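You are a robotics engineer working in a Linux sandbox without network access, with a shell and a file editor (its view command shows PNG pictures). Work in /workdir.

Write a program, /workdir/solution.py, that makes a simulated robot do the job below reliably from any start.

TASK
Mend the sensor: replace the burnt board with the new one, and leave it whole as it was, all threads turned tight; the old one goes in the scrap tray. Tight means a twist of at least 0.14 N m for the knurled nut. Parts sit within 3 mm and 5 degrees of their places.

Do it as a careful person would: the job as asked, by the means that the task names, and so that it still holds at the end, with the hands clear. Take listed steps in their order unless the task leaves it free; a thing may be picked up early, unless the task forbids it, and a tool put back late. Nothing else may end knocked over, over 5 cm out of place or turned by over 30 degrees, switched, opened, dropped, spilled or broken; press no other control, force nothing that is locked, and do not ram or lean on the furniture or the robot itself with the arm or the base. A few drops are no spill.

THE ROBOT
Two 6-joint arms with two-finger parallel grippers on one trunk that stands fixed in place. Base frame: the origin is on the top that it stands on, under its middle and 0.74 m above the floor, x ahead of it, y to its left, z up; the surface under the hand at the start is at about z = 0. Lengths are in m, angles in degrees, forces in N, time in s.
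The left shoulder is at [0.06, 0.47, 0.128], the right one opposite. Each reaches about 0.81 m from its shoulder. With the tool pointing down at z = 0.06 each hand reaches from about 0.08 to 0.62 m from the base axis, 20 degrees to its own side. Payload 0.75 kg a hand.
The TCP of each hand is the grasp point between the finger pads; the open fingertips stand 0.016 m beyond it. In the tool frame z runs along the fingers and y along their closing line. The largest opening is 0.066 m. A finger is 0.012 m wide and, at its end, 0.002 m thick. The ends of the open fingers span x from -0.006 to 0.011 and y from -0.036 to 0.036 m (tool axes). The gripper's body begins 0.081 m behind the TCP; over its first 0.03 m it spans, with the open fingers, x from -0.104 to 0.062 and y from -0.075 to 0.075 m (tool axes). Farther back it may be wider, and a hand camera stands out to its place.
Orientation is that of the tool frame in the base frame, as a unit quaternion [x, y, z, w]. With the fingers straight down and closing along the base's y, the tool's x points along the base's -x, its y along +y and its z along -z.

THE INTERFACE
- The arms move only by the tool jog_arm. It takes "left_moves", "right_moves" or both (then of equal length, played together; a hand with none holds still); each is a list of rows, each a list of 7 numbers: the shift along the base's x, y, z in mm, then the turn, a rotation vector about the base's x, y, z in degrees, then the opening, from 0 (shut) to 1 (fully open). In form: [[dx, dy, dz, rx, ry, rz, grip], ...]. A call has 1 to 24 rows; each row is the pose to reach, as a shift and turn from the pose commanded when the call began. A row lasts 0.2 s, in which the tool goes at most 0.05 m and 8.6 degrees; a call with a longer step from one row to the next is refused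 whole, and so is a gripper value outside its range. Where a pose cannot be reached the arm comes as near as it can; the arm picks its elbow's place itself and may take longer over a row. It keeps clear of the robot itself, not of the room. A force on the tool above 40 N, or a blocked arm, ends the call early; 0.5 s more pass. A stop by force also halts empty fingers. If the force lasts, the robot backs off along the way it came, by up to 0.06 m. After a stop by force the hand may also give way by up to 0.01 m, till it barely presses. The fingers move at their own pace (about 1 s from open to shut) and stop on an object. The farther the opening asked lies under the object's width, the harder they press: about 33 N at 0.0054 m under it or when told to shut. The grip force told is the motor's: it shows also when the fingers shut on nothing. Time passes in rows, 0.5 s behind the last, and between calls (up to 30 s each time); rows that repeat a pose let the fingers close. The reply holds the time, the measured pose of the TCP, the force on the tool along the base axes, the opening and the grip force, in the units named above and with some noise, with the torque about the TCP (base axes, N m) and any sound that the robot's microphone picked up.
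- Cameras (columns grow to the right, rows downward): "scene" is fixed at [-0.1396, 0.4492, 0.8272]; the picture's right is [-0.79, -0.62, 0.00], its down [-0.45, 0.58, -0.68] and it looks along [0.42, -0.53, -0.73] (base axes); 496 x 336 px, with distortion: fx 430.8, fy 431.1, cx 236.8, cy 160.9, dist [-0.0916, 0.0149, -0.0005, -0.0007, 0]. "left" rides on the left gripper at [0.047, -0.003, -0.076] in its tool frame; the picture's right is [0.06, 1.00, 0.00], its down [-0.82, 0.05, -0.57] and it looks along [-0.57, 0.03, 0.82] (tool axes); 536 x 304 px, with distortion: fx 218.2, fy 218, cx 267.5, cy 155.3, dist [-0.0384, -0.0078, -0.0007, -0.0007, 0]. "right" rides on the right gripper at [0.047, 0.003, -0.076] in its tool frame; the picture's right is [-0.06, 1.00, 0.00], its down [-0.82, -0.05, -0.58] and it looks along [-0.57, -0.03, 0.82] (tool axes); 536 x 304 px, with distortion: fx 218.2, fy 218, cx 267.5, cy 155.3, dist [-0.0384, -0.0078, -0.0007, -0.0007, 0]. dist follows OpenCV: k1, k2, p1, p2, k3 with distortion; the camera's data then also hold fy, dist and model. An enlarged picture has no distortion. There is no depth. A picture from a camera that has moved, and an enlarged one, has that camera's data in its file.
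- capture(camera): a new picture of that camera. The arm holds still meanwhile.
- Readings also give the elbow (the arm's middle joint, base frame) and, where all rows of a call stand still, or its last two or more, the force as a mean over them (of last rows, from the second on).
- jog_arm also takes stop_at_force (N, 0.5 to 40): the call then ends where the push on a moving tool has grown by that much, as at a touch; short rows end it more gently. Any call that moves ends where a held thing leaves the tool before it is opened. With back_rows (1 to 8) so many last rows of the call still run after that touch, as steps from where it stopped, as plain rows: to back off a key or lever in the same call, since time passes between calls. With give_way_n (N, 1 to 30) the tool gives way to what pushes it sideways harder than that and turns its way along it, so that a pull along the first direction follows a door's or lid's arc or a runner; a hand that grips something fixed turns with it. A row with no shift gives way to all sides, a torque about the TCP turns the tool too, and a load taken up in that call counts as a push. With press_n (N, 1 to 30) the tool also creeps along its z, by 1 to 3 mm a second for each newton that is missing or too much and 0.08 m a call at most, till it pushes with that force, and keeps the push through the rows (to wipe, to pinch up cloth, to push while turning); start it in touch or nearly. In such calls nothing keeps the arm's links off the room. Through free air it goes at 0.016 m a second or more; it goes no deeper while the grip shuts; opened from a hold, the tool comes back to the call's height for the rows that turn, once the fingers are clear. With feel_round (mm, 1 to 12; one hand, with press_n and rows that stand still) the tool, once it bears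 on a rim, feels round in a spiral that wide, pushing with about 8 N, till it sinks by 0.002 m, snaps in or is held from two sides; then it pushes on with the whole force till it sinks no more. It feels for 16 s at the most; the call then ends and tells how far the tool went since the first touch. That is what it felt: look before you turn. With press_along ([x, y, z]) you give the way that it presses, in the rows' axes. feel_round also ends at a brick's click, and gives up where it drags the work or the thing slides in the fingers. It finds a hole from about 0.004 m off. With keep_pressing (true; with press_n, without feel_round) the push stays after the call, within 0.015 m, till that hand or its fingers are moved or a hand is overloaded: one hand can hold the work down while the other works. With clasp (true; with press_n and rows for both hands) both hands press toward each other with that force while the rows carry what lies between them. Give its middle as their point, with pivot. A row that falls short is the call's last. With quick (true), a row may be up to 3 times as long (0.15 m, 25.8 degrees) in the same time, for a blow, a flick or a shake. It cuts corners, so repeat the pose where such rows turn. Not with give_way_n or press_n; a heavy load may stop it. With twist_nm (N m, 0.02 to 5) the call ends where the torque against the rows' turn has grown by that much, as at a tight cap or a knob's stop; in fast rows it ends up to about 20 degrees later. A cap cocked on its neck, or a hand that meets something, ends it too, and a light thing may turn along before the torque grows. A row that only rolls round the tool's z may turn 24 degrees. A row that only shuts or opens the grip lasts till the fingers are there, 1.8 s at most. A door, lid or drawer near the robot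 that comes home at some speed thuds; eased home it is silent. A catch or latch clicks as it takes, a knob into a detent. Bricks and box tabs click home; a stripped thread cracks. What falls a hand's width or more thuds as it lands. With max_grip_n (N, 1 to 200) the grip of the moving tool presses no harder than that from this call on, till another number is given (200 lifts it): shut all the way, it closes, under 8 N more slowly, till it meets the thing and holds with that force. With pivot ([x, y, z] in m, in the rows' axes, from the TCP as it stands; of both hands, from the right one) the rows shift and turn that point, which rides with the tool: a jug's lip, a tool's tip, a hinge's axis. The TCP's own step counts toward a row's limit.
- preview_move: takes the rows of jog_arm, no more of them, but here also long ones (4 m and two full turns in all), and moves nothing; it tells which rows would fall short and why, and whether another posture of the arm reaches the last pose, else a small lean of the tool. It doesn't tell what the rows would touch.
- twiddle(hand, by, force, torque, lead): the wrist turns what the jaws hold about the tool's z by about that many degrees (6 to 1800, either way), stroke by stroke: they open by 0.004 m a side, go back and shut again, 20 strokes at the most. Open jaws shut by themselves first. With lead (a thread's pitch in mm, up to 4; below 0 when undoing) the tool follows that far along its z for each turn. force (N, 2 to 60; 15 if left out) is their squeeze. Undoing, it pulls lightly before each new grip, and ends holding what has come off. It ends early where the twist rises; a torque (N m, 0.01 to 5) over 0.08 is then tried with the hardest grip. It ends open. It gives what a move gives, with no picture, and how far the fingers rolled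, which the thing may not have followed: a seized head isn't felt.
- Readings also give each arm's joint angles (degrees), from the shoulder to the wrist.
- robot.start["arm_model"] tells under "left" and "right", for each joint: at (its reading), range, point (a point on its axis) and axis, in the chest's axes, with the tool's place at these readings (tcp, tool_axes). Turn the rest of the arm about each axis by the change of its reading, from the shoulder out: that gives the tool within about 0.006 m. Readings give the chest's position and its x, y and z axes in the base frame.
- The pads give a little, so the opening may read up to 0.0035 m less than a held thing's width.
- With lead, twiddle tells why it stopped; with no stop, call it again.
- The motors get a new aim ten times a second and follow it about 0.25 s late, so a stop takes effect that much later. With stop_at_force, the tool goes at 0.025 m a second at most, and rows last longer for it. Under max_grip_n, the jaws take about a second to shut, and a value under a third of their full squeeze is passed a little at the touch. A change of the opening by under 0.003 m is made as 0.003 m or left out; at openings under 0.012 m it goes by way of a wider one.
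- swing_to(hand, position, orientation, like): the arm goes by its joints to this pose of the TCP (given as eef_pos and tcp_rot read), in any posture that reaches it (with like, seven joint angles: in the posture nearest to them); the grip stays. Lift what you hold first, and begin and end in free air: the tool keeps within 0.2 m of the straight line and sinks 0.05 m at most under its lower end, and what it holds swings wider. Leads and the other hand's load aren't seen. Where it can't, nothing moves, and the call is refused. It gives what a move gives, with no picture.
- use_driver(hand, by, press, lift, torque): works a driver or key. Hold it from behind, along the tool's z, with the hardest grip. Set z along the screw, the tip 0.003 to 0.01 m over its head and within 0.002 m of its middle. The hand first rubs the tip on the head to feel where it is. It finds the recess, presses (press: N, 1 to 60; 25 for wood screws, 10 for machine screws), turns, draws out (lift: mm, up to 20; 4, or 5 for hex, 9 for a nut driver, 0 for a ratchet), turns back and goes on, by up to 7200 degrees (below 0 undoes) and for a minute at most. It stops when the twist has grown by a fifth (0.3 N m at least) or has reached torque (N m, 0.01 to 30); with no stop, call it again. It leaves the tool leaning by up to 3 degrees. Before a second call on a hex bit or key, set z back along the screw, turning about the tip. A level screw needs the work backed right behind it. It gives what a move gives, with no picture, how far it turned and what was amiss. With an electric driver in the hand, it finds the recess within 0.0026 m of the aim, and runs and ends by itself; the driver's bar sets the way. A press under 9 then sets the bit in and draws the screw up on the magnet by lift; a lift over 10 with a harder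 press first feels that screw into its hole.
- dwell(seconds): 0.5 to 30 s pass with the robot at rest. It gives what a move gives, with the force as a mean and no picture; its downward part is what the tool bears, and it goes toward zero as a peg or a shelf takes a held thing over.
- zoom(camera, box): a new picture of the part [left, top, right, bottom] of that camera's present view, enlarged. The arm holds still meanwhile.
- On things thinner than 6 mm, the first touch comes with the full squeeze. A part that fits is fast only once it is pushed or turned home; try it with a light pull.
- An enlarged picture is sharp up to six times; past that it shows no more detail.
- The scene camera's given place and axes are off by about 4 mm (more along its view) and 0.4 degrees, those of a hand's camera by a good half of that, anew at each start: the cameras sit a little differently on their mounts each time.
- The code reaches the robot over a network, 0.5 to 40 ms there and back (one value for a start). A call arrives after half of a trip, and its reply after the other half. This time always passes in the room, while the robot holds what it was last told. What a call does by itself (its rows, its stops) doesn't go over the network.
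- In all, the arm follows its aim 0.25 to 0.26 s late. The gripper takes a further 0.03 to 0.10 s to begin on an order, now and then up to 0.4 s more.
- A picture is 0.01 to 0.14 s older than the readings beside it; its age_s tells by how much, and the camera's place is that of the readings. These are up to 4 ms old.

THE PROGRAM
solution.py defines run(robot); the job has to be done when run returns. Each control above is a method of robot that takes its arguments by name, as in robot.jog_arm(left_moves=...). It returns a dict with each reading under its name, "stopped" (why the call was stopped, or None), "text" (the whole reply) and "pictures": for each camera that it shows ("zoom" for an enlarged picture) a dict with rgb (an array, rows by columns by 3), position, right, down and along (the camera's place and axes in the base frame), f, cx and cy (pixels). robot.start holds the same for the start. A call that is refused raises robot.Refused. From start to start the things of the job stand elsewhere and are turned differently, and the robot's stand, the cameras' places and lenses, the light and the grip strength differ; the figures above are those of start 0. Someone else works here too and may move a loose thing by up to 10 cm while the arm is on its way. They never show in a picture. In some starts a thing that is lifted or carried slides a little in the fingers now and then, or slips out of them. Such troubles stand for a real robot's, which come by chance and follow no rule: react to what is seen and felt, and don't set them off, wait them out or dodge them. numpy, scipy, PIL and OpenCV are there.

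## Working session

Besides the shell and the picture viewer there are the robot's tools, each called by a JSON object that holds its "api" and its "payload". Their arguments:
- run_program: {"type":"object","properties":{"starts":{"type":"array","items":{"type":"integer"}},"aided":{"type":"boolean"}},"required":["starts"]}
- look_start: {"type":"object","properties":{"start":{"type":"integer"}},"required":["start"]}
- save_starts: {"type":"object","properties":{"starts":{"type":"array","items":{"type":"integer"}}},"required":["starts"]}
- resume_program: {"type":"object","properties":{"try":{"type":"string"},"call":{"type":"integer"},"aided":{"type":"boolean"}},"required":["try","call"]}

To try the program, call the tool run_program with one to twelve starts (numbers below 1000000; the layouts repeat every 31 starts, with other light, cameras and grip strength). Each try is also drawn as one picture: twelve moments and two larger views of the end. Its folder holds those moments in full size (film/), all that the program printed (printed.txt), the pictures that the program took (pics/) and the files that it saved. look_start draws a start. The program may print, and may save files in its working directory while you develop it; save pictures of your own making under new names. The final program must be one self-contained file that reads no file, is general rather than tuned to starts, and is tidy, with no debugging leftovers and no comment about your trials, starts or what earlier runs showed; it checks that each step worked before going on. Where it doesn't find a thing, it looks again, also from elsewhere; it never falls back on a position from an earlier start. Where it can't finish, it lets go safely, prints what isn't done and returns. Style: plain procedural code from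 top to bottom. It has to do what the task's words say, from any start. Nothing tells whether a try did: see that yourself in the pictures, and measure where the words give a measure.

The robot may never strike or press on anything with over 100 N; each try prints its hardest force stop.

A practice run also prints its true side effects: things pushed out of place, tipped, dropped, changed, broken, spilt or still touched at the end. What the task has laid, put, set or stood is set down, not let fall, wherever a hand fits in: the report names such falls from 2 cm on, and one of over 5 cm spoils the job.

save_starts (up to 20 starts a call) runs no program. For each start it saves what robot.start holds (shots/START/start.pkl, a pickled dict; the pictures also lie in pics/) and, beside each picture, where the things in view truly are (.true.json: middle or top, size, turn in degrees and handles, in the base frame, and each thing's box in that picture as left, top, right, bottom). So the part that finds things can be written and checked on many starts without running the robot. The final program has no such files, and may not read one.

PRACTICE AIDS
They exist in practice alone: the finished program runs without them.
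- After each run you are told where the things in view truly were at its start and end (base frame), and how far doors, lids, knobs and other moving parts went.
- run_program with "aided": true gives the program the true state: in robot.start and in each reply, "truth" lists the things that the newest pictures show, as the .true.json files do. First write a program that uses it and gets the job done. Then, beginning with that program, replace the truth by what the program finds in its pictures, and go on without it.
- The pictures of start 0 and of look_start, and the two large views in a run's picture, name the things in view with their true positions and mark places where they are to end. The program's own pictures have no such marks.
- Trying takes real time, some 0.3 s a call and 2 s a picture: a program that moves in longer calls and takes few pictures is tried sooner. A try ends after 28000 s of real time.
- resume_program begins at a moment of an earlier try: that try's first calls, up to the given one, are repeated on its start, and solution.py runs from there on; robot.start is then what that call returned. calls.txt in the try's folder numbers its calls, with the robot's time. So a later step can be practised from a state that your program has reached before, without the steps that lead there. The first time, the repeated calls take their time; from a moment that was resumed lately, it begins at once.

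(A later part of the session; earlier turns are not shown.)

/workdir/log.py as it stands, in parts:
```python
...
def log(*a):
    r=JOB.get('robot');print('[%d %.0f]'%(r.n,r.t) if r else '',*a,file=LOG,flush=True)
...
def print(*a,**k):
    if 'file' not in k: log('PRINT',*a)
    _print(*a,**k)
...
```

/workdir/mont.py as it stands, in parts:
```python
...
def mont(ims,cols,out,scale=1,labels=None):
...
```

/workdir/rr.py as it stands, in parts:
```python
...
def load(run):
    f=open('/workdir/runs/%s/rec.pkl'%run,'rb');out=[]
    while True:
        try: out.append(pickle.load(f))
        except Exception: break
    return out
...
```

```bash
cd /workdir; cat src/60_job.py src/90_run.py; cat dev.py log.py; cat lib.py rr.py
```

```text
# ---------------------------------------------------------------- handling

GRIP = 30.0  # N
NUT_OPENING = 32.0
NUT_LEVEL = 74.0  # the fingertips' height when they turn a nut: on its side, but above the gel
STROKE = 165.0  # the wrist rolls between minus and plus this
TIGHT = 0.28  # N m as read, which leaves the required 0.14 a margin for the wrist's friction


def come_down(arm, goal, opening):
    """Lowers the open fingers round a thing."""
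    travel(arm, raised(goal, 22), opening)
    settle(arm, raised(goal, 18), 1.5, 4, 1.5, 4)
    if go(arm, goal, 7, free=False) or gap(goal, tool(arm))[2] > 4.5:
        raise Trouble("the fingers met something on their way down")
    settle(arm, goal, 1.0, 1.0, 1.2, 5)
    relax(arm)


def shut_on(arm, name):
    set_fingers(arm, 0, max_grip_n=GRIP)
    if not -4 < arm["width"] - 2 * KINDS[name]["half"][1] < 2:
        raise Trouble("the fingers did not get the %s" % name)


def hold(job, arm, name, P):
    """Notes that the thing at P is now in the fingers, which centre it."""
    grasp = inv(tool(arm)) @ P
    grasp[1, 3] = 0
    arm["held"] = dict(name=name, width=arm["width"], grasp=grasp, cover=KINDS[name]["shape"])
    job["on"].pop(name, None)


def pick(job, arm, name, P):
    P = radial(arm, P) if name in NUTS else facing(arm, P)
    thing = KINDS[name]
    come_down(arm, hand_at(P, 0 if name in NUTS else 3, 0, thing["depth"]), min(OPENING, 2 * thing["half"][1] + 22))
    shut_on(arm, name)
    top = STUD_TOP + 6 if name in job["on"] else P[2, 3] + 15
    hold(job, arm, name, P)
    go(arm, raised(tool(arm), top - P[2, 3]), 6, free=False)


def measure_grasp(arm):
    """Sees how the thing sits in the fingers. Tells whether that could be made out."""
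    held = arm["held"]
    thing, guess = KINDS[held["name"]], tool(arm) @ held["grasp"]
    picture = dict(take(arm, corners(guess, thing, 6)), of_held=True)
    for spread in ((1.5, 0.7, 1.5, 1.5, 2.5, 1.5), (5, 1, 4, 2, 10, 2)):
        found = recognise(picture, guess, thing, spread)
        if found["score"] > 0.55:
            held["grasp"] = inv(tool(arm)) @ found["pose"]
            return True
    return False


def load_to(arm, P):
    """The tool's pose that brings the held thing to P."""
    return P @ inv(arm["held"]["grasp"])


def let_go(job, arm):
    held, arm["held"] = arm["held"], None
    job["places"][held["name"]] = levelled(tool(arm) @ held["grasp"])
    relax(arm)
    set_fingers(arm, min(OPENING, arm["width"] + 10))
    go(arm, raised(tool(arm), 30), 10)


def set_down(job, arm, P):
    """Lowers the held thing till it stands at P, and lets go."""
    travel(arm, load_to(arm, raised(P, 40)))
    measure_grasp(arm)
    go(arm, load_to(arm, raised(P, 12)), 12)
    stopped = go(arm, load_to(arm, raised(P, -1.5)), 4, free=False)
    if stopped or gap(load_to(arm, P), tool(arm))[2] > 5:
        job["bare"] &= norm(GRID[..., :2] - P[:2, 3], axis=-1) > 40
        raise Trouble("the %s met something where it was to be set down" % arm["held"]["name"])
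    let_go(job, arm)


def put_on_studs(job, arm):
    """Threads the held part onto both studs, or the held nut onto its stud, and sets it down there."""
    name = arm["held"]["name"]
    glance(job, arm, "sensor")
    seat = seat_of(job, name)
    seat = levelled(pose(seat[:3, 3] - job["places"]["sensor"][:3, 3]) @ facing(arm, job["places"]["sensor"]))
    clear = STUD_TOP - KINDS[name]["seat"]
    for dx, dy in ((0, 0), (0, 0), (1.2, 0), (-1.2, 0), (0, 1.2), (0, -1.2)):
        aim = seat @ flat(dx, dy)
        travel(arm, load_to(arm, raised(aim, clear + 14)))
        if not measure_grasp(arm):
            raise Trouble("it can't be seen how the %s sits in the fingers" % name)
        go(arm, load_to(arm, raised(aim, clear + 5)), 5)
        settle(arm, load_to(arm, raised(aim, clear + 4)), 0.6, 1.5, 1.0, 8)
        go(arm, load_to(arm, raised(aim, clear - 8)), 3, free=False)
        measure_grasp(arm)
        now = tool(arm) @ arm["held"]["grasp"]
        if now[2, 3] - seat[2, 3] < clear - 4 and tilt_of(now) < 5:
            break
        go(arm, raised(tool(arm), 12), 5, free=False)
    else:
        raise Trouble("the %s does not go onto the studs" % name)
    go(arm, load_to(arm, raised(aim, -1.5)), 5, free=False)
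    if gap(load_to(arm, aim), tool(arm))[2] > 3:
        raise Trouble("the %s sticks on the studs" % name)
    job["doubt"] = name
    let_go(job, arm)


# ---------------------------------------------------------------- the nuts

def at_nut(job, name, level):
    return hand_at(job["places"]["sensor"], KINDS[name]["x"], 0, level)


def grip_nut(job, arm, name, angle, level):
    """With open fingers rolls the wrist to this angle, then centres on the nut and grips it."""
    goal = with_wrist(arm, at_nut(job, name, level), angle)
    if norm(gap(tool(arm), goal)[:3]) > 8:
        travel(arm, with_wrist(arm, raised(goal, 22), wrist(arm)), NUT_OPENING)
        roll(arm, angle - wrist(arm), NUT_OPENING)
        come_down(arm, goal, NUT_OPENING)
    else:
        roll(arm, angle - wrist(arm), NUT_OPENING)
        if not settle(arm, goal, 1.5, 1.5, 1.5, 0):
            settle(arm, goal, 1.0, 1.0, 1.2, 5)
            relax(arm)
    shut_on(arm, name)
    if norm(gap(tool(arm), goal)[:2]) > 3.5:
        raise Trouble("the %s is not where it was seen" % name)


def unscrew(job, arm, name):
    """Turns the nut back, stroke by stroke, till a light pull lifts it off its stud."""
    for stroke in range(14):
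        level = NUT_LEVEL + np.clip(job["on"][name] - NUT_SEAT, 0, NUT_LOOSE - NUT_SEAT) / 2
        grip_nut(job, arm, name, -STROKE, level)
        if roll(arm, 2 * STROKE, 0):
            raise Trouble("the hand was stopped in turning the %s" % name)
        job["on"][name] += STROKE / 180
        if job["on"][name] > NUT_LOOSE:
            before = tool(arm)
            go(arm, raised(before, 8), 4, free=False)
            if tool(arm)[2, 3] - before[2, 3] > 4:
                hold(job, arm, name, tool(arm) @ DOWN @ flat(0, 0, NUT_LOOSE - level - TIP))
                go(arm, raised(before, 20), 5, free=False)
                return
            go(arm, before, 4, free=False)
            relax(arm)
    raise Trouble("the %s does not come off" % name)


def twist(arm):
    return abs(arm["reply"][arm["side"] + "_torque"][2])


def tighten(job, name):
    """Turns the nut down till the wrist reads the twist TIGHT, and sees that it then sits on the bezel."""
    arm = arm_for(job, "sensor")
    if job["doubt"] or job["seen by"].get("sensor") != arm["side"]:
        locate(job, arm, "sensor")
    for stroke in range(14):
        left = job["on"][name] - NUT_SEAT
        grip_nut(job, arm, name, STROKE, NUT_LEVEL + max(left, 0) / 2)
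        if left > 4.5:
            go(arm, raised(tool(arm), -2), 2, free=False)
        if left < 0.3 or roll(arm, -2 * STROKE, 0, 23 if left > 3 else 14, twist_nm=0.1):
            relax(arm)
            for _ in range(10):
                if twist(arm) < TIGHT and wrist(arm) > -STROKE - 2:
                    roll(arm, -4, 0)
        tight = twist(arm) >= TIGHT
        relax(arm)
        job["on"][name] = max(job["on"][name] - STROKE / 180, NUT_SEAT + 0.5)
        if tight:
            break
    set_fingers(arm, NUT_OPENING)
    go(arm, raised(tool(arm), 25), 10)
    job["on"].pop(name)
    job["doubt"] = name
    locate(job, arm, "sensor")
    if not tight or job["on"].get(name, np.inf) > NUT_SEAT + 2.5:
        raise Trouble("the %s is not down and tight" % name)
    job["on"][name] = NUT_SEAT
    return True


# ---------------------------------------------------------------- the job

def advance(job, name, goal):
    """Carries the thing one stage toward the goal: table, sensor or scrap tray. True once it is seen to be there."""
    if job["doubt"]:
        locate(job, arm_for(job, "sensor"), "sensor")
    source = "sensor" if name in job["on"] else name
    if source == goal:
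        return True
    if source == name and (goal == "table" or goal == "scrap tray" and in_tray(job, job["places"][name])):
        P = locate(job, arm_for(job, name), name, close=False)
        return goal == "table" or in_tray(job, P)
    arm = arm_for(job, source, goal)
    direct = goal != "table" and reaches(arm, job["places"][goal])
    if direct and job["seen by"].get(goal) != arm["side"]:
        locate(job, arm, goal)
    P = locate(job, arm, source)
    if not direct:
        chart(job, overview(arm))
        if goal != "table":
            job["places"].pop("relay", None)
        spot = free_spot(job, [arm] + [other for other in job["arms"] if other is not arm and goal != "table"], name)
    if source == "sensor" and name in NUTS:
        unscrew(job, arm, name)
    else:
        pick(job, arm, name, seat_of(job, name) if source == "sensor" else P)
    if not direct:
        set_down(job, arm, spot)
    elif goal == "sensor":
        put_on_studs(job, arm)
    else:
        glance(job, arm, goal)
        set_down(job, arm, raised(facing(arm, job["places"][goal]), TRAY_FLOOR))
    return False


def free_hand(job):
    """Sets down whatever the working hand holds, opens it and lifts it clear."""
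    arm = job["arm"]
    relax(arm)
    if arm["held"]:
        name = arm["held"]["name"]
        go(arm, within_reach(arm, raised(tool(arm), max(5, CLEAR + TIP - tool(arm)[2, 3]))), 6, free=False)
        set_down(job, arm, free_spot(job, [arm], name))
    elif tool(arm)[2, 3] < CLEAR + TIP:
        set_fingers(arm, min(OPENING, arm["width"] + 10))
        go(arm, within_reach(arm, raised(tool(arm), CLEAR + TIP - tool(arm)[2, 3])), 10)


def persist(job, name, step, *details):
    """Repeats a step on a thing till it tells that it is done; after a mishap it starts from what is seen."""
    mishaps = 0
    while mishaps < 7:
        try:
            if mishaps:
                free_hand(job)
            for _ in range(4):
                if step(job, name, *details):
                    return
            raise Trouble("the %s does not get there" % name)
        except (Trouble, job["robot"].Refused) as trouble:
            print("Trying again:", trouble)
            mishaps += 1
            arm = job["arm"]
            job["seen by"].clear()
            if name in KINDS and "seat" in KINDS[name]:
                if isinstance(trouble, Slip) or name not in job["places"]:
                    job["places"][name] = levelled(tool(arm) @ DOWN, 0)
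                if reaches(arm, job["places"]["sensor"]):
                    job["on"].pop(name, None)
                    job["doubt"] = name
    raise Trouble("too many mishaps")


def get_bearings(job, _):
    """Finds sensor, new board and tray, gauges both arms on them and maps the bare table."""
    wanted = ("sensor", "new board", "scrap tray")
    pictures = survey(job, wanted, *((230, 190), (280, 100), (240, 300))[job["surveys"] % 3])
    job["surveys"] += 1
    for name in wanted:
        if name not in job["places"]:
            raise Trouble("the %s is not to be seen" % name)
    for arm in sorted(job["arms"], key=lambda arm: -norm(to_shoulder(arm, job["places"]["sensor"]))):
        if not arm["views"]:
            near = [name for name in wanted if norm(to_shoulder(arm, job["places"][name])) < REACH - 15]
            learn_arm(job, use(job, arm), near[0] if near else "sensor")
        for picture in pictures[arm["side"]]:
            picture["pose"] = forward(arm, picture["q"] + arm["offset"])[0] @ picture["mount"]
            chart(job, picture)
    note_places(job, [name for name in wanted if name not in job["seen by"]], pictures)
    if not all(reaches(arm, job["places"]["sensor"]) for arm in job["arms"]):
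        job["places"]["relay"] = free_spot(job, job["arms"], "relay")
    return True


def fasten(job, name):
    """Brings the nut onto its stud, if it is not there, and turns it tight."""
    return advance(job, name, "sensor") and tighten(job, name)


def new_job(robot):
    arms = [new_arm(robot, side) for side in ("left", "right")]
    on = {name: KINDS[name]["seat"] for name in ["burnt board"] + COVER} | dict.fromkeys(NUTS, NUT_SEAT)
    return {"robot": robot, "arms": arms, "arm": arms[0], "on": on, "doubt": None, "places": {}, "seen by": {},
            "bare": np.zeros(GRID.shape[:2], bool), "surveys": 0}


STEPS = ([("find the things", "things", get_bearings)]
         + [("take the %s off" % name, name, advance, "table") for name in NUTS + COVER[::-1]]
         + [("put the burnt board in the scrap tray", "burnt board", advance, "scrap tray")]
         + [("put the %s on" % name, name, advance, "sensor") for name in ["new board"] + COVER]
         + [("screw the %s on" % name, name, fasten) for name in NUTS]
         + [("check that the %s has stayed tight" % NUTS[0], NUTS[0], fasten)])


def run(robot):
    job = new_job(robot)
    done = 0
    try:
        for _, name, step, *details in STEPS:
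            persist(job, name, step, *details)
            done += 1
        print("The sensor is mended, both nuts are tight and the burnt board is in the scrap tray.")
    except Trouble as trouble:
        print("Stopped (%s). Not done: %s." % (trouble, "; ".join(step[0] for step in STEPS[done:])))
    for _ in range(3):
        try:
            free_hand(job)
            for arm in job["arms"]:
                rest(arm)
            return
        except (Trouble, robot.Refused) as trouble:
            print("In clearing the hands:", trouble)


import pickle,time
np.set_printoptions(precision=2,suppress=True,linewidth=220)
class Rec:
    def __init__(s,r):
        s.r=r;s.start=r.start;s.Refused=r.Refused;s.n=0;s.t=0;s.f=open('rec.pkl','wb');s.truth=r.start.get('truth');s.dump('start',{},r.start)
    def dump(s,name,kw,rep):
        if isinstance(rep,dict):
            rep=dict(rep);rep['pictures']={k:dict(v,rgb=cv2.imencode('.png',v['rgb'])[1]) for k,v in rep.get('pictures',{}).items()}
        pickle.dump((name,kw,rep),s.f);s.f.flush()
    def __getattr__(s,name):
        def call(**kw):
            s.n+=1
            try: rep=getattr(s.r,name)(**kw)
            except s.Refused as e:
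                s.dump(name,kw,str(e));raise
            s.dump(name,kw,rep)
            if rep.get('truth'): s.truth=rep['truth']
            s.t=rep.get('time_s',s.t)
            return rep
        return call
def show(arm,tag='',goal=None):
    T=tool(arm);r=arm['reply'];h=arm['side']
    print('[%d]'%arm['robot'].n,tag,'t%.0f'%r['time_s'],T[:3,3].round(1) if goal is None else gap(goal,T).round(1),'sl',slack(arm).round(1),'F',arm['force'].round(),'Tz',r[h+'_torque'][2],'w%.1f'%arm['width'],r[h+'_gripper_force'],r['stopped'] or '')
def extra(arm):
    print('   ',[l for l in arm['reply']['text'].split('\n') if not l.startswith(('left','right','chest','time_s'))])
def truth(robot,*names):
    print('    true',*[(t['name'].split()[-1],[round(1000*c) for c in t['centre']],t['yaw'],t['tilt']) for t in robot.truth if t['name'] in names])
def keep(name,*things):
    pickle.dump([{k:v for k,v in t.items() if k!='robot'} if isinstance(t,dict) else t for t in things],open(name+'.pkl','wb'))
def restore(robot,path):
    things=pickle.load(open('/workdir/runs/'+path+'.pkl','rb'))
    for t in things:
        if isinstance(t,dict) and 'side' in t: t['robot']=robot
    return things

LOG=open('log.txt','w');JOB={}
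def log(*a):
    r=JOB.get('robot');print('[%d %.0f]'%(r.n,r.t) if r else '',*a,file=LOG,flush=True)
def f1(v): return '('+' '.join('%.1f'%x for x in v)+')'
TN={'sensor':'sensor base','new board':'board','window':'acrylic window','bezel':'sensor bezel','near nut':'knurled nut','far nut':'knurled nut'}
def tru(name):
    return [(round(1000*t['centre'][0]),round(1000*t['centre'][1]),round(1000*t['foot_top_z'][0]),t['yaw'],t['tilt']) for t in (JOB['robot'].truth or []) if t['name']==TN.get(name,name)]
def wrapf(name,after=None,before=None):
    f=globals()[name]
    def g(*a,**k):
        if before: before(*a,**k)
        r=f(*a,**k)
        if after: after(r,*a,**k)
        return r
    globals()[name]=g
def st(arm): return 'F%s Tz%.2f w%.1f %s'%(f1(arm['force']),arm['reply'][arm['side']+'_torque'][2],arm['width'],(arm['reply']['stopped'] or '')[:90])
QUIET=[0]
def rec_after(r,picture,guess,thing,spread):
    if not QUIET[0]: log('   rec %.2f n%d'%(r['score'],r['points']),f1(gap(np.eye(4),inv(guess)@r['pose'])),'tilt %.1f'%tilt_of(r['pose']))
wrapf('recognise',rec_after)
def q_on(*a,**k): QUIET[0]=1
def q_off(r,*a,**k):
    QUIET[0]=0
    if r: log('   cand',[('%.2f'%s,f1(P[:2,3])) for s,P in r])
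wrapf('candidates',q_off,q_on)
wrapf('locate',lambda r,job,arm,name,**k:log(' located',arm['side'],name,f1([*r[:3,3],yaw_of(r)]),tru(name),{n:round(z,1) for n,z in job['on'].items() if 'nut' in n} if name=='sensor' else '',len(job['on'])))
def go_after(r,arm,goal,step=35,opening=None,free=True,**k):
    e=gap(goal,tool(arm))
    if not free or r or norm(e[:3])>6: log('  go z%.0f'%(goal[2,3]-TIP),f1(e),st(arm))
wrapf('go',go_after)
wrapf('settle',lambda r,arm,goal,*a,**k:log('  settle',r,f1(gap(goal,tool(arm)))) if (len(a)<4 or a[3]>0) else None)
wrapf('roll',lambda r,arm,angle,opening,*a,**k:log('  roll %d'%angle,'wr%.0f sl%.1f'%(wrist(arm),slack(arm)[5]),f1(tool(arm)[:3,3]),st(arm)) if opening==0 or r else None)
wrapf('shut_on',lambda r,arm,name:log('  shut',name,f1(tool(arm)[:3,3]),st(arm)))
wrapf('measure_grasp',lambda r,arm:log('  grasp',r,f1(gap(np.eye(4),DOWN@arm['held']['grasp'])),tru(arm['held']['name']),tru('sensor')))
wrapf('free_spot',lambda r,job,arms,name:log(' spot',name,f1([*r[:2,3],yaw_of(r)])))
wrapf('learn_arm',lambda r,job,arm,name:log(' learned',arm['side'],name,f1(arm['offset']),f1(job['places'][name][:3,3]),tru(name)))
wrapf('find_mount',lambda r,arm:log(' mount',r))
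def save(job,name,step,*d):
    JOB.update(job);k=[s[1:] for s in STEPS[JOB.get('k',0):]].index((name,step,*d))+JOB.get('k',0);JOB['k']=k+1
    log('STEP',k,STEPS[k][0])
    arms=[{a:v for a,v in arm.items() if a!='robot'} for arm in job['arms']]
    pickle.dump((k,dict(job,robot=None,arms=arms,arm=[a is job['arm'] for a in job['arms']].index(True))),open('job%d_%d.pkl'%(k,job['robot'].n),'wb'))
wrapf('persist',None,save)
_print=print
def print(*a,**k):
    if 'file' not in k: log('PRINT',*a)
    _print(*a,**k)
_run=run
def run(robot):
    robot=Rec(robot)
    if RESUME:
        k,job=pickle.load(open('/workdir/runs/'+RESUME,'rb'));job['robot']=robot
        for a in job['arms']: a['robot']=robot;read(a,robot.start)
        job['arm']=job['arms'][job['arm']];globals()['new_job']=lambda r:job;del STEPS[:k]
    if ONLY: STEPS[:]=[STEPS[k] for k in ONLY]
    _run(robot);log('END')
import glob
exec(''.join(open(f).read() for f in sorted(glob.glob('/workdir/src/[1-8]*.py'))))
np.set_printoptions(precision=2,suppress=True,linewidth=220)
class Fake:
    def __init__(s,start): s.start=start
def ik(arm,C,q):
    q=q.copy()
    for _ in range(30):
        T,J=forward(arm,q);m=gap(T,C);st=np.linalg.solve(J.T@J+1e-4*np.eye(6),J.T@m);q+=st*min(1,15/abs(st).max())
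    return q
import pickle,rr
from mont import mont
def pictures_of(run,state,first=None):
    arm=pickle.load(open('/workdir/runs/'+state+'.pkl','rb'))[0]
    out={}
    for k,(n,kw,rep) in enumerate(rr.load(run)):
        if isinstance(rep,str): continue
        if arm['side']+'_eef_pos' in rep: read(arm,rep)
        if n in('zoom','capture'):
            p=rr.pic(rep);p.update(pose=camera(arm),q=arm['q'],mount=arm['mount'],width=arm['width'],held=None,tool=tool(arm),truth=rep.get('truth'));out[k]=p
    return arm,out
def overlay(pic,T,shape,scale=2,color=(255,0,255)):
    im=cv2.resize(pic['rgb'],None,fx=scale,fy=scale,interpolation=cv2.INTER_CUBIC)
    p,t=edges(pic,T,shape)
    for u,v in (project(pic,apply(T,p))+0.5)*scale-0.5: cv2.circle(im,(int(round(u)),int(round(v))),0,color,-1)
    return im
def topview(pic,T,z,a=55,b=32,s=10):
    X,Y=np.meshgrid(np.arange(-a,a,1/s),np.arange(-b,b,1/s))
    im=sample(pic['rgb'],project(pic,apply(T,np.stack([X,Y,0*X+z],-1))))
    for x in range(-50,51,10): 
        for y in range(-30,31,5): cv2.drawMarker(im,(int((x+a)*s),int((y+b)*s)),(255,0,255),cv2.MARKER_CROSS,5)
    return im
import pickle,sys,numpy as np,cv2
np.set_printoptions(precision=2,suppress=True,linewidth=220)
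def load(run):
    f=open('/workdir/runs/%s/rec.pkl'%run,'rb');out=[]
    while True:
        try: out.append(pickle.load(f))
        except Exception: break
    return out
def pic(rep):
    p=dict(list(rep['pictures'].values())[0]);p['rgb']=cv2.imdecode(p['rgb'],1);return p
if __name__=='__main__':
    R=load(sys.argv[1]);a,b=int(sys.argv[2]),int(sys.argv[3])
    for k,(n,kw,rep) in list(enumerate(R))[a:b+1]:
        h='left' if 'left_moves' in kw or kw.get('hand')=='left' or n=='start' else 'right'
        if isinstance(rep,str) or h+'_eef_pos' not in rep: print(k,n,rep if isinstance(rep,str) else '');continue
        rows=np.array(kw.get(h+'_moves',[[0]]))
        print(k,h[0],len(rows),rows[-1],np.array(rep[h+'_eef_pos'])*1000,np.array(rep[h+'_joint angles'])[[0,1,3,4,5,6]],rep[h+'_wrist_force'],[l for l in rep['text'].split('\n') if not l.startswith(('left_','right_','chest','time_s'))])
```

```bash
cd /workdir; ls runs | tail -12; grep -n -B3 "no longer stands" runs/016_start0/log.txt | head -40; grep -c "" runs/016_start*/log.txt; grep -h PRINT runs/016_start*/log.txt | sed 's/^\[[0-9 ]*\]//' | sort | uniq -c
```

```text
015_start27
015_start30
016_start0
016_start13
016_start14
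016_start16
016_start2
016_start20
016_start23
016_start26
016_start4
016_start8
129-[217 320]   shut bezel (319.7 121.4 18.4) F(4.1 -3.8 0.7) Tz0.05 w49.0 
130-[218 322]   go z17 (-3.2 2.5 -4.6 0.3 0.3 -0.3) F(1.2 -1.3 -4.7) Tz0.04 w49.0 
131-[221 326]    rec 0.29 n202 (-3.0 1.5 0.5 0.3 2.0 -0.1) tilt 2.0
132:[221 326] PRINT Trying again: the sensor no longer stands where it did
--
150-[250 358]   shut bezel (318.2 121.9 19.2) F(3.0 -4.7 0.4) Tz0.01 w49.0 
151-[251 360]   go z18 (0.4 0.8 -4.1 0.5 0.3 0.1) F(0.8 -0.8 -5.7) Tz0.03 w49.0 
152-[254 364]    rec 0.28 n203 (-3.3 1.5 0.0 0.3 2.0 -0.1) tilt 2.1
153:[254 364] PRINT Trying again: the sensor no longer stands where it did
--
171-[278 392]   shut bezel (319.7 121.3 19.2) F(1.4 -0.9 0.5) Tz-0.03 w49.0 
172-[279 393]   go z18 (-2.0 2.5 -4.1 0.2 0.2 0.3) F(0.8 -0.6 -6.7) Tz0.05 w49.0 
173-[282 397]    rec 0.30 n194 (-3.4 1.7 0.2 0.2 2.2 -0.1) tilt 2.2
174:[282 397] PRINT Trying again: the sensor no longer stands where it did
--
192-[308 427]   shut bezel (318.3 122.0 19.8) F(-2.1 1.9 0.8) Tz0.04 w49.0 
193-[309 428]   go z19 (0.1 -0.3 -4.1 0.3 0.3 -0.0) F(-0.8 0.1 -5.8) Tz0.01 w49.0 
194-[312 433]    rec 0.29 n185 (-3.7 1.3 0.6 0.1 2.2 0.1) tilt 2.2
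195:[312 433] PRINT Trying again: the sensor no longer stands where it did
--
213-[339 463]   shut bezel (320.2 123.2 18.5) F(1.5 -1.2 2.1) Tz0.03 w49.0 
214-[340 465]   go z17 (-0.9 0.8 -4.2 0.5 0.4 0.1) F(0.3 0.5 -7.2) Tz0.03 w49.0 
215-[343 469]    rec 0.29 n206 (-3.4 1.4 0.6 0.3 2.1 -0.1) tilt 2.1
216:[343 469] PRINT Trying again: the sensor no longer stands where it did
--
234-[370 500]   shut bezel (319.0 122.8 18.9) F(4.1 -4.3 1.6) Tz0.02 w49.0 
235-[371 502]   go z18 (-1.2 1.3 -5.0 0.5 0.4 -0.0) F(1.0 -1.5 -5.4) Tz0.07 w49.0 
236-[374 506]    rec 0.28 n202 (-3.1 1.3 0.2 0.2 2.0 -0.0) tilt 2.1
237:[374 506] PRINT Trying again: the sensor no longer stands where it did
--
255-[400 536]   shut bezel (318.9 120.4 20.3) F(-3.6 5.2 -0.4) Tz-0.01 w49.0 
256-[401 537]   go z19 (0.7 -1.3 -2.2 0.5 0.4 0.3) F(0.9 -0.1 -5.7) Tz0.01 w49.0 
257-[404 542]    rec 0.29 n190 (-3.4 1.6 0.3 0.2 2.2 0.1) tilt 2.2
258:[404 542] PRINT Trying again: the sensor no longer stands where it did
runs/016_start0/log.txt:266
runs/016_start13/log.txt:351
runs/016_start14/log.txt:265
runs/016_start16/log.txt:473
runs/016_start2/log.txt:259
runs/016_start20/log.txt:421
runs/016_start23/log.txt:336
runs/016_start26/log.txt:467
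runs/016_start4/log.txt:277
runs/016_start8/log.txt:282
      5  PRINT Stopped (too many mishaps). Not done: put the bezel on; screw the near nut on; screw the far nut on; check that the near nut has stayed tight.
      1  PRINT Stopped (too many mishaps). Not done: screw the far nut on; check that the near nut has stayed tight.
      3  PRINT Stopped (too many mishaps). Not done: screw the near nut on; screw the far nut on; check that the near nut has stayed tight.
      1  PRINT The sensor is mended, both nuts are tight and the burnt board is in the scrap tray.
      5  PRINT Trying again: it can't be seen how the far nut sits in the fingers
     19  PRINT Trying again: it can't be seen how the near nut sits in the fingers
      1  PRINT Trying again: the far nut is not where it was seen
      1  PRINT Trying again: the fingers did not get the bezel
      2  PRINT Trying again: the fingers did not get the near nut
      1  PRINT Trying again: the near nut is not down and tight
      1  PRINT Trying again: the near nut is not where it was seen
      1  PRINT Trying again: the near nut met something where it was to be set down
      1  PRINT Trying again: the sensor is not to be seen
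     50  PRINT Trying again: the sensor no longer stands where it did
```

```bash
cd /workdir; cat mont.py; ls runs/016_start0 runs/016_start0/pics | head -60
```

```text
import sys,numpy as np
from PIL import Image,ImageDraw
def mont(ims,cols,out,scale=1,labels=None):
    ims=[Image.open(i).convert('RGB') if isinstance(i,str) else Image.fromarray(i) for i in ims]
    if scale!=1: ims=[i.resize((int(i.width*scale),int(i.height*scale)),Image.LANCZOS) for i in ims]
    w=max(i.width for i in ims);h=max(i.height for i in ims)
    rows=(len(ims)+cols-1)//cols
    M=Image.new('RGB',(w*cols,h*rows))
    for k,i in enumerate(ims):
        if labels: ImageDraw.Draw(i).text((3,3),str(labels[k]),fill=(255,255,0))
        M.paste(i,((k%cols)*w,(k//cols)*h))
    M.save(out)
if __name__=='__main__':
    f=sys.argv[4:]
    mont(f,int(sys.argv[2]),sys.argv[1],float(sys.argv[3]),[x.split('/')[-1] for x in f])
runs/016_start0:
calls.txt
film
film.png
job0_0.pkl
job1_53.pkl
job2_103.pkl
job3_175.pkl
job4_203.pkl
log.txt
pics
printed.txt
rec.pkl
solution.py

runs/016_start0/pics:
000_left.json
000_left.png
000_right.json
000_right.png
000_scene.json
000_scene.png
006_zoom.json
006_zoom.png
007_left.json
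007_left.png
009_left.json
009_left.png
012_left.json
012_left.png
014_left.json
014_left.png
019_zoom.json
019_zoom.png
020_right.json
020_right.png
023_right.json
023_right.png
025_right.json
025_right.png
027_right.json
027_right.png
030_zoom.json
030_zoom.png
032_zoom.json
032_zoom.png
034_zoom.json
034_zoom.png
037_zoom.json
037_zoom.png
039_zoom.json
039_zoom.png
042_zoom.json
042_zoom.png
044_zoom.json
044_zoom.png
049_zoom.json
049_zoom.png
052_zoom.json
052_zoom.png
```

```bash
cd /workdir; for s in 0 2 4 8 13 14 16 20 23 26; do echo -n "$s: "; grep -B1 "no longer stands" runs/016_start$s/log.txt | grep rec | head -1; done; python3 - <<'E'
import re,glob
from mont import mont
ims=[];lab=[]
for s in (0,2,4,8,13,14,16,20,23,26):
    for l in open(f'runs/016_start{s}/log.txt'):
        if 'no longer stands' in l:
            n=int(l[1:].split()[0]);ims.append(f'runs/016_start{s}/pics/{n:03d}_zoom.png');lab.append(f'{s} {n}');break
mont(ims,3,'m.png',0.6,lab)
E
```

```text
0: [221 326]    rec 0.29 n202 (-3.0 1.5 0.5 0.3 2.0 -0.1) tilt 2.0
2: [205 314]    rec 0.36 n170 (-0.6 0.0 0.8 -0.0 0.5 -0.0) tilt 0.5
4: [246 342]    rec 0.36 n156 (-3.5 3.5 -3.7 0.3 1.3 -0.0) tilt 1.4
8: [218 329]    rec 0.33 n161 (-3.4 2.3 0.7 0.4 2.1 -0.3) tilt 2.1
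13: [439 607]    rec 0.51 n164 (3.4 -6.8 -1.8 -2.8 -1.7 -0.4) tilt 3.3
14: [204 318]    rec 0.36 n183 (-0.5 0.8 0.7 -0.4 0.1 -0.1) tilt 0.4
16: [209 320]    rec 0.34 n198 (0.4 -0.2 0.5 -0.3 -0.6 0.0) tilt 0.6
20: [211 322]    rec 0.35 n172 (0.1 -0.2 0.2 -0.4 -0.1 0.0) tilt 0.4
23: 26: [215 319]    rec 0.31 n203 (0.7 1.5 -0.8 0.4 -0.9 -0.5) tilt 0.9Traceback (most recent call last):
  File "<stdin>", line 8, in <module>
  File "/workdir/mont.py", line 4, in mont
    ims=[Image.open(i).convert('RGB') if isinstance(i,str) else Image.fromarray(i) for i in ims]
         ~~~~~~~~~~^^^
    fp = builtins.open(filename, "rb")
FileNotFoundError: [Errno 2] No such file or directory: 'runs/016_start0/pics/221_zoom.png'
```

View /workdir/m.png

```text
The path /workdir/m.png does not exist. Please provide a valid path.
```

```bash
cd /workdir; python3 - <<'E'
import re,glob,rr
from mont import mont
ims=[];lab=[]
for s in (0,2,4,8,13,14,16,20,23,26):
    for l in open(f'runs/016_start{s}/log.txt'):
        if 'no longer stands' in l:
            n=int(l[1:].split()[0]);ims.append(rr.pic(rr.load(f'016_start{s}')[n][2])['rgb']);lab.append(f'{s} {n}');print(ims[-1].shape);break
mont(ims,3,'m.png',0.6,lab)
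E
```

```text
(306, 536, 3)
(306, 536, 3)
(306, 536, 3)
(306, 536, 3)
(306, 536, 3)
(306, 536, 3)
(306, 536, 3)
(306, 536, 3)
(306, 536, 3)
```

View /workdir/m.png

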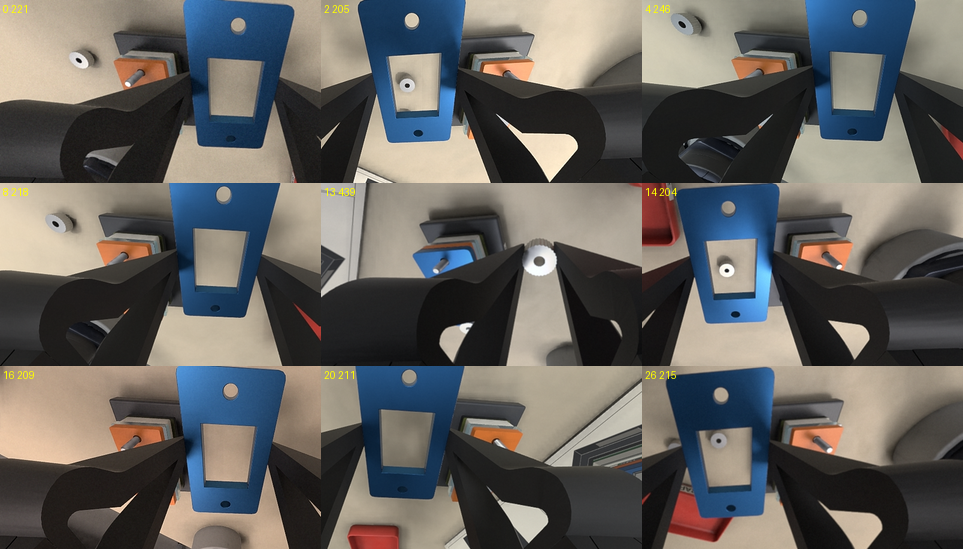

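```bash
cd /workdir; grep -v -e cand -e mount runs/016_start13/log.txt | sed -n '14,110p' | cut -c1-190
```

```text
[46 73]    rec 0.82 n738 (-3.8 -0.3 -0.1 -0.5 4.1 0.1) tilt 4.2
[48 74]    rec 0.82 n756 (2.4 0.9 -0.2 0.0 -1.0 0.3) tilt 1.0
[50 77]    rec 0.82 n684 (-0.9 -0.2 0.3 0.0 1.1 -0.1) tilt 1.1
[52 81]    rec 0.79 n682 (0.3 -0.6 -1.2 -0.5 -0.2 0.1) tilt 0.5
[54 84]    rec 0.82 n703 (-1.2 1.1 0.1 0.1 0.3 -0.1) tilt 0.3
[56 85]    rec 0.84 n740 (-0.4 -0.1 0.3 0.0 0.7 -0.1) tilt 0.7
[56 85]  learned right sensor (-1.6 -0.2 -0.6 3.9 0.7 -1.1) (291.5 -68.6 0.0) [(288, -70, 0, -45.0, 0)]
[56 85]  spot relay (150.0 -50.0 99.9)
[56 85] STEP 1 take the near nut off
[58 88]    rec 0.82 n746 (1.8 0.1 0.1 0.0 -0.5 0.1) tilt 0.5
[60 89]    rec 0.83 n730 (-1.5 -0.2 0.3 0.0 0.5 -0.2) tilt 0.5
[60 89]  located right sensor (291.4 -68.4 0.4 134.3) [(288, -70, 0, -45.0, 0)] {'near nut': 67.0, 'far nut': 67.0} 7
[61 89]  spot near nut (220.0 -130.0 -115.2)
[69 98]   settle True (-0.6 -1.3 -0.2 -0.8 -0.0 -0.3)
[70 99]   go z74 (-0.6 1.1 -1.3 0.1 0.0 -0.4) F(0.2 0.5 2.7) Tz-0.02 w32.0 
[73 101]   settle True (0.4 -0.1 0.8 -0.3 -0.1 0.2)
[75 103]   shut near nut (264.4 -41.1 90.8) F(0.1 0.7 2.2) Tz0.02 w18.4 
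[76 107]   roll 330 wr165 sl-0.4 (264.5 -41.3 91.5) F(1.9 3.8 3.5) Tz-0.03 w18.4 
[79 113]   settle True (0.2 0.4 0.2 0.2 -0.3 0.0)
[81 115]   shut near nut (264.1 -41.6 90.0) F(3.2 6.7 0.9) Tz0.01 w17.6 
[82 119]   roll 330 wr164 sl-0.7 (264.1 -41.5 90.7) F(-0.9 -2.4 0.9) Tz-0.09 w17.6 
[86 125]   settle True (0.9 -0.0 0.2 0.4 -0.4 -0.1)
[88 127]   shut near nut (264.3 -41.2 91.2) F(-0.4 0.2 0.5) Tz0.00 w18.4 
[89 131]   roll 330 wr165 sl-0.3 (264.3 -41.1 91.8) F(1.4 3.5 3.8) Tz-0.04 w18.4 
[95 138]   settle False (-0.7 0.9 0.7 0.8 -0.2 0.1)
[97 140]   shut near nut (264.5 -41.9 92.4) F(0.5 0.0 0.2) Tz0.02 w18.8 
[98 144]   roll 330 wr165 sl-0.4 (264.4 -41.9 92.8) F(-1.2 -3.7 0.9) Tz-0.04 w18.8 
[102 150]   settle True (0.4 -0.2 -0.0 1.0 -0.3 -0.1)
[104 152]   shut near nut (264.4 -41.9 91.2) F(1.8 3.7 -0.2) Tz0.00 w17.6 
[105 156]   roll 330 wr165 sl-0.1 (264.0 -42.0 91.5) F(1.5 3.0 0.4) Tz-0.05 w17.6 
[108 161]   settle True (0.1 -0.9 -0.2 0.8 -0.6 -0.1)
[110 164]   shut near nut (263.8 -43.8 89.9) F(2.4 3.4 -0.8) Tz-0.01 w18.4 
[111 167]   roll 330 wr165 sl-0.2 (260.0 -44.6 90.8) F(-1.0 -1.3 1.7) Tz-0.04 w18.0 
[117 175]   settle True (-0.7 -0.3 0.8 1.0 -0.5 0.2)
[119 177]   shut near nut (261.2 -41.4 93.0) F(1.6 4.7 -0.8) Tz0.01 w18.8 
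[119 177] PRINT Trying again: the near nut is not where it was seen
[125 190]    rec 0.79 n721 (3.0 2.5 0.1 0.0 -0.6 2.6) tilt 0.6
[125 190]    rec 0.84 n746 (3.0 2.5 -0.1 0.1 -0.5 2.6) tilt 0.5
[127 192]    rec 0.79 n702 (-1.1 -0.2 0.2 0.0 0.3 -0.1) tilt 0.3
[127 192]    rec 0.83 n735 (-1.4 -0.2 0.3 0.0 0.5 -0.1) tilt 0.5
[127 192]    rec 0.73 n91 (0.2 -0.0 2.6 -0.0 -0.3 -0.0) tilt 0.3
[127 192]  located right sensor (288.8 -68.8 0.2 136.8) [(286, -71, 0, -43.0, 0)] {'far nut': 67.0, 'near nut': np.float64(72.6)} 7
[129 193]    rec 0.83 n745 (-0.6 -0.1 0.2 0.0 0.5 0.1) tilt 0.5
[131 194]    rec 0.82 n731 (-0.6 -0.0 0.1 -0.0 0.4 -0.1) tilt 0.4
[131 194]  located right sensor (288.9 -68.8 0.3 136.7) [(286, -71, 0, -43.0, 0)] {'far nut': 67.0, 'near nut': np.float64(72.6)} 7
[132 194]  spot near nut (220.0 -140.0 -115.9)
[139 202]   settle True (-0.3 0.8 -0.1 0.6 0.3 0.1)
[140 203]   go z77 (1.3 -1.6 2.1 0.1 -0.1 -0.0) F(-0.5 0.1 2.5) Tz-0.04 w32.0 
[143 206]   settle True (0.8 0.3 -0.3 0.0 -0.4 -0.0)
[145 208]   shut near nut (261.0 -41.8 92.9) F(-0.9 0.2 0.4) Tz0.02 w18.8 
[146 211]   roll 330 wr164 sl-0.5 (261.5 -42.4 94.0) F(-2.1 -3.1 -0.5) Tz-0.01 w18.8 
[147 213]   go z86 (0.3 0.0 -0.0 -0.4 0.2 0.2) F(0.9 1.2 -4.5) Tz-0.04 w18.8 
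[148 214]   go z98 (0.6 0.4 2.5 0.1 -0.1 -0.0) F(1.6 4.1 -2.3) Tz0.03 w18.8 
[152 222]    rec 0.51 n66 (-1.9 0.1 -1.0 -0.3 0.6 0.0) tilt 0.7
[152 222]    rec 0.52 n67 (-2.3 0.0 -1.5 -1.0 0.9 0.0) tilt 1.4
[152 222]   grasp False (-0.0 -0.0 -19.8 -0.0 -0.0 0.0) [(219, -142, 39, -71.0, 0), (314, -97, 67, -43.0, 0)] [(286, -71, 0, -43.0, 0)]
[154 226]   go z2 (-0.3 0.5 2.6 0.2 0.1 -0.0) F(-0.1 0.6 12.6) Tz-0.05 w18.8 
[159 230]    rec 0.70 n96 (-2.1 -1.3 -1.2 0.3 0.9 0.0) tilt 0.9
[159 230]  located right near nut (219.3 -137.0 -1.2 -115.9) [(217, -140, 0, -71.0, 0), (314, -97, 67, -43.0, 0)]  6
[159 230] STEP 2 take the far nut off
[161 234]    rec 0.81 n720 (1.1 0.1 0.0 0.0 -0.5 0.1) tilt 0.5
[163 235]    rec 0.82 n700 (-0.9 0.0 0.2 0.0 0.3 -0.1) tilt 0.3
[163 235]  located right sensor (288.8 -68.9 0.2 136.7) [(286, -71, 0, -43.0, 0)] {'far nut': 67.0} 6
[164 235]  spot far nut (260.0 -180.0 -124.6)
[168 241]   settle True (-0.2 1.4 3.7 0.0 0.0 0.1)
[169 243]   go z74 (3.0 0.7 0.1 0.2 -0.2 0.0) F(0.1 1.5 3.8) Tz-0.02 w32.0 
[174 246]   settle False (0.3 0.3 1.4 -0.3 0.7 0.1)
[176 248]   shut far nut (316.5 -95.2 90.9) F(3.0 6.8 0.7) Tz0.02 w17.6 
[177 252]   roll 330 wr165 sl-0.3 (316.6 -95.1 91.9) F(-1.2 -2.4 0.0) Tz-0.01 w17.6 
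[181 258]   settle True (0.5 -0.3 -0.2 -0.3 0.3 -0.2)
[183 260]   shut far nut (316.2 -95.9 89.7) F(4.4 6.3 0.1) Tz0.01 w18.4 
[184 264]   roll 330 wr164 sl-0.6 (315.8 -95.9 90.3) F(0.1 1.5 0.0) Tz-0.03 w18.4 
[186 269]   shut far nut (316.3 -96.2 91.0) F(-1.2 -2.3 -0.8) Tz0.01 w18.8 
[187 273]   roll 330 wr165 sl-0.5 (315.8 -95.7 91.9) F(-3.0 -3.1 0.6) Tz0.01 w18.8 
[189 278]   settle True (-0.3 -0.5 -0.3 -0.2 0.1 0.3)
[191 280]   shut far nut (316.1 -96.1 90.4) F(0.4 -0.8 0.3) Tz0.02 w17.6 
[192 283]   roll 330 wr165 sl-0.4 (315.5 -96.3 91.6) F(-0.9 -1.9 -0.9) Tz-0.02 w17.6 
[194 288]   settle True (0.0 -0.5 0.6 0.0 -0.0 0.3)
[196 290]   shut far nut (316.2 -95.6 92.5) F(0.9 1.6 -0.2) Tz-0.03 w18.4 
[197 294]   roll 330 wr165 sl-0.2 (315.6 -96.9 93.5) F(-1.7 -1.7 -0.4) Tz0.00 w18.4 
[200 300]   settle True (-0.2 -0.5 0.5 0.3 -0.0 -0.0)
[202 302]   shut far nut (316.1 -95.0 93.1) F(1.4 2.5 0.4) Tz-0.02 w18.4 
[203 305]   roll 330 wr165 sl-0.5 (316.4 -97.7 94.1) F(-0.6 -2.0 -0.6) Tz-0.03 w18.4 
[206 311]   settle True (0.1 0.5 -0.1 0.9 -0.4 0.2)
[208 313]   shut far nut (316.6 -94.2 92.9) F(2.2 3.4 0.3) Tz0.01 w17.6 
[209 316]   roll 330 wr165 sl-0.4 (322.8 -97.7 95.2) F(1.2 -1.3 -2.4) Tz-0.03 w17.6 
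[210 318]   go z87 (-1.3 -0.7 0.1 0.1 0.1 0.4) F(0.8 0.6 -5.7) Tz0.02 w18.4 
[211 319]   go z99 (-0.4 -0.8 0.5 0.1 -0.2 0.1) F(0.6 1.3 -5.3) Tz-0.01 w17.6 
[215 328]    rec 0.42 n62 (-3.9 -0.1 1.3 -0.2 0.2 0.0) tilt 0.6
[215 328]    rec 0.59 n63 (-5.7 0.2 -5.0 -0.4 -6.9 0.0) tilt 6.5
[215 328]   grasp True (-5.7 0.2 -24.7 -0.4 -6.9 0.0) [(217, -140, 0, -71.0, 0), (261, -179, 33, -56.0, 9)] [(289, -76, 0, -44.0, 0)]
[217 331]   go z6 (-1.2 1.0 1.5 0.1 -0.1 -0.2) F(-1.2 -2.8 12.7) Tz-0.08 w17.6 
[222 336]    rec 0.71 n96 (0.7 -1.9 -0.5 0.3 0.7 0.0) tilt 0.8
[222 336]  located right far nut (256.8 -178.6 -0.5 -124.8) [(217, -140, 0, -71.0, 0), (255, -181, 0, -57.0, 0)]  5
[222 336] STEP 3 take the bezel off
[223 339]   go z132 (1.1 -0.6 -6.8 -0.8 0.7 -0.3) F(-4.5 -8.1 -1.6) Tz0.01 w66.0 
[224 339]    rec 0.80 n677 (-5.1 1.9 -0.1 0.7 -0.2 -1.4) tilt 0.7
```

```bash
cd /workdir; python3 - <<'E'
import re,glob,rr
from mont import mont
ims=[];lab=[]
for s in (0,13,16,20,23,26):
    R=rr.load(f'016_start{s}')
    L=[l for l in open(f'runs/016_start{s}/log.txt')]
    g=[l for l in L if ' grasp ' in l][:1]+[l for l in L if 'located' in l and 'near nut (' in l][:1]
    for l in g:
        n=int(l[1:].split()[0]);ims.append(rr.pic(R[n][2])['rgb']);lab.append(f'{s} {n}')
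mont(ims,3,'m.png',1,lab)
E
```

```text
(no output)
```

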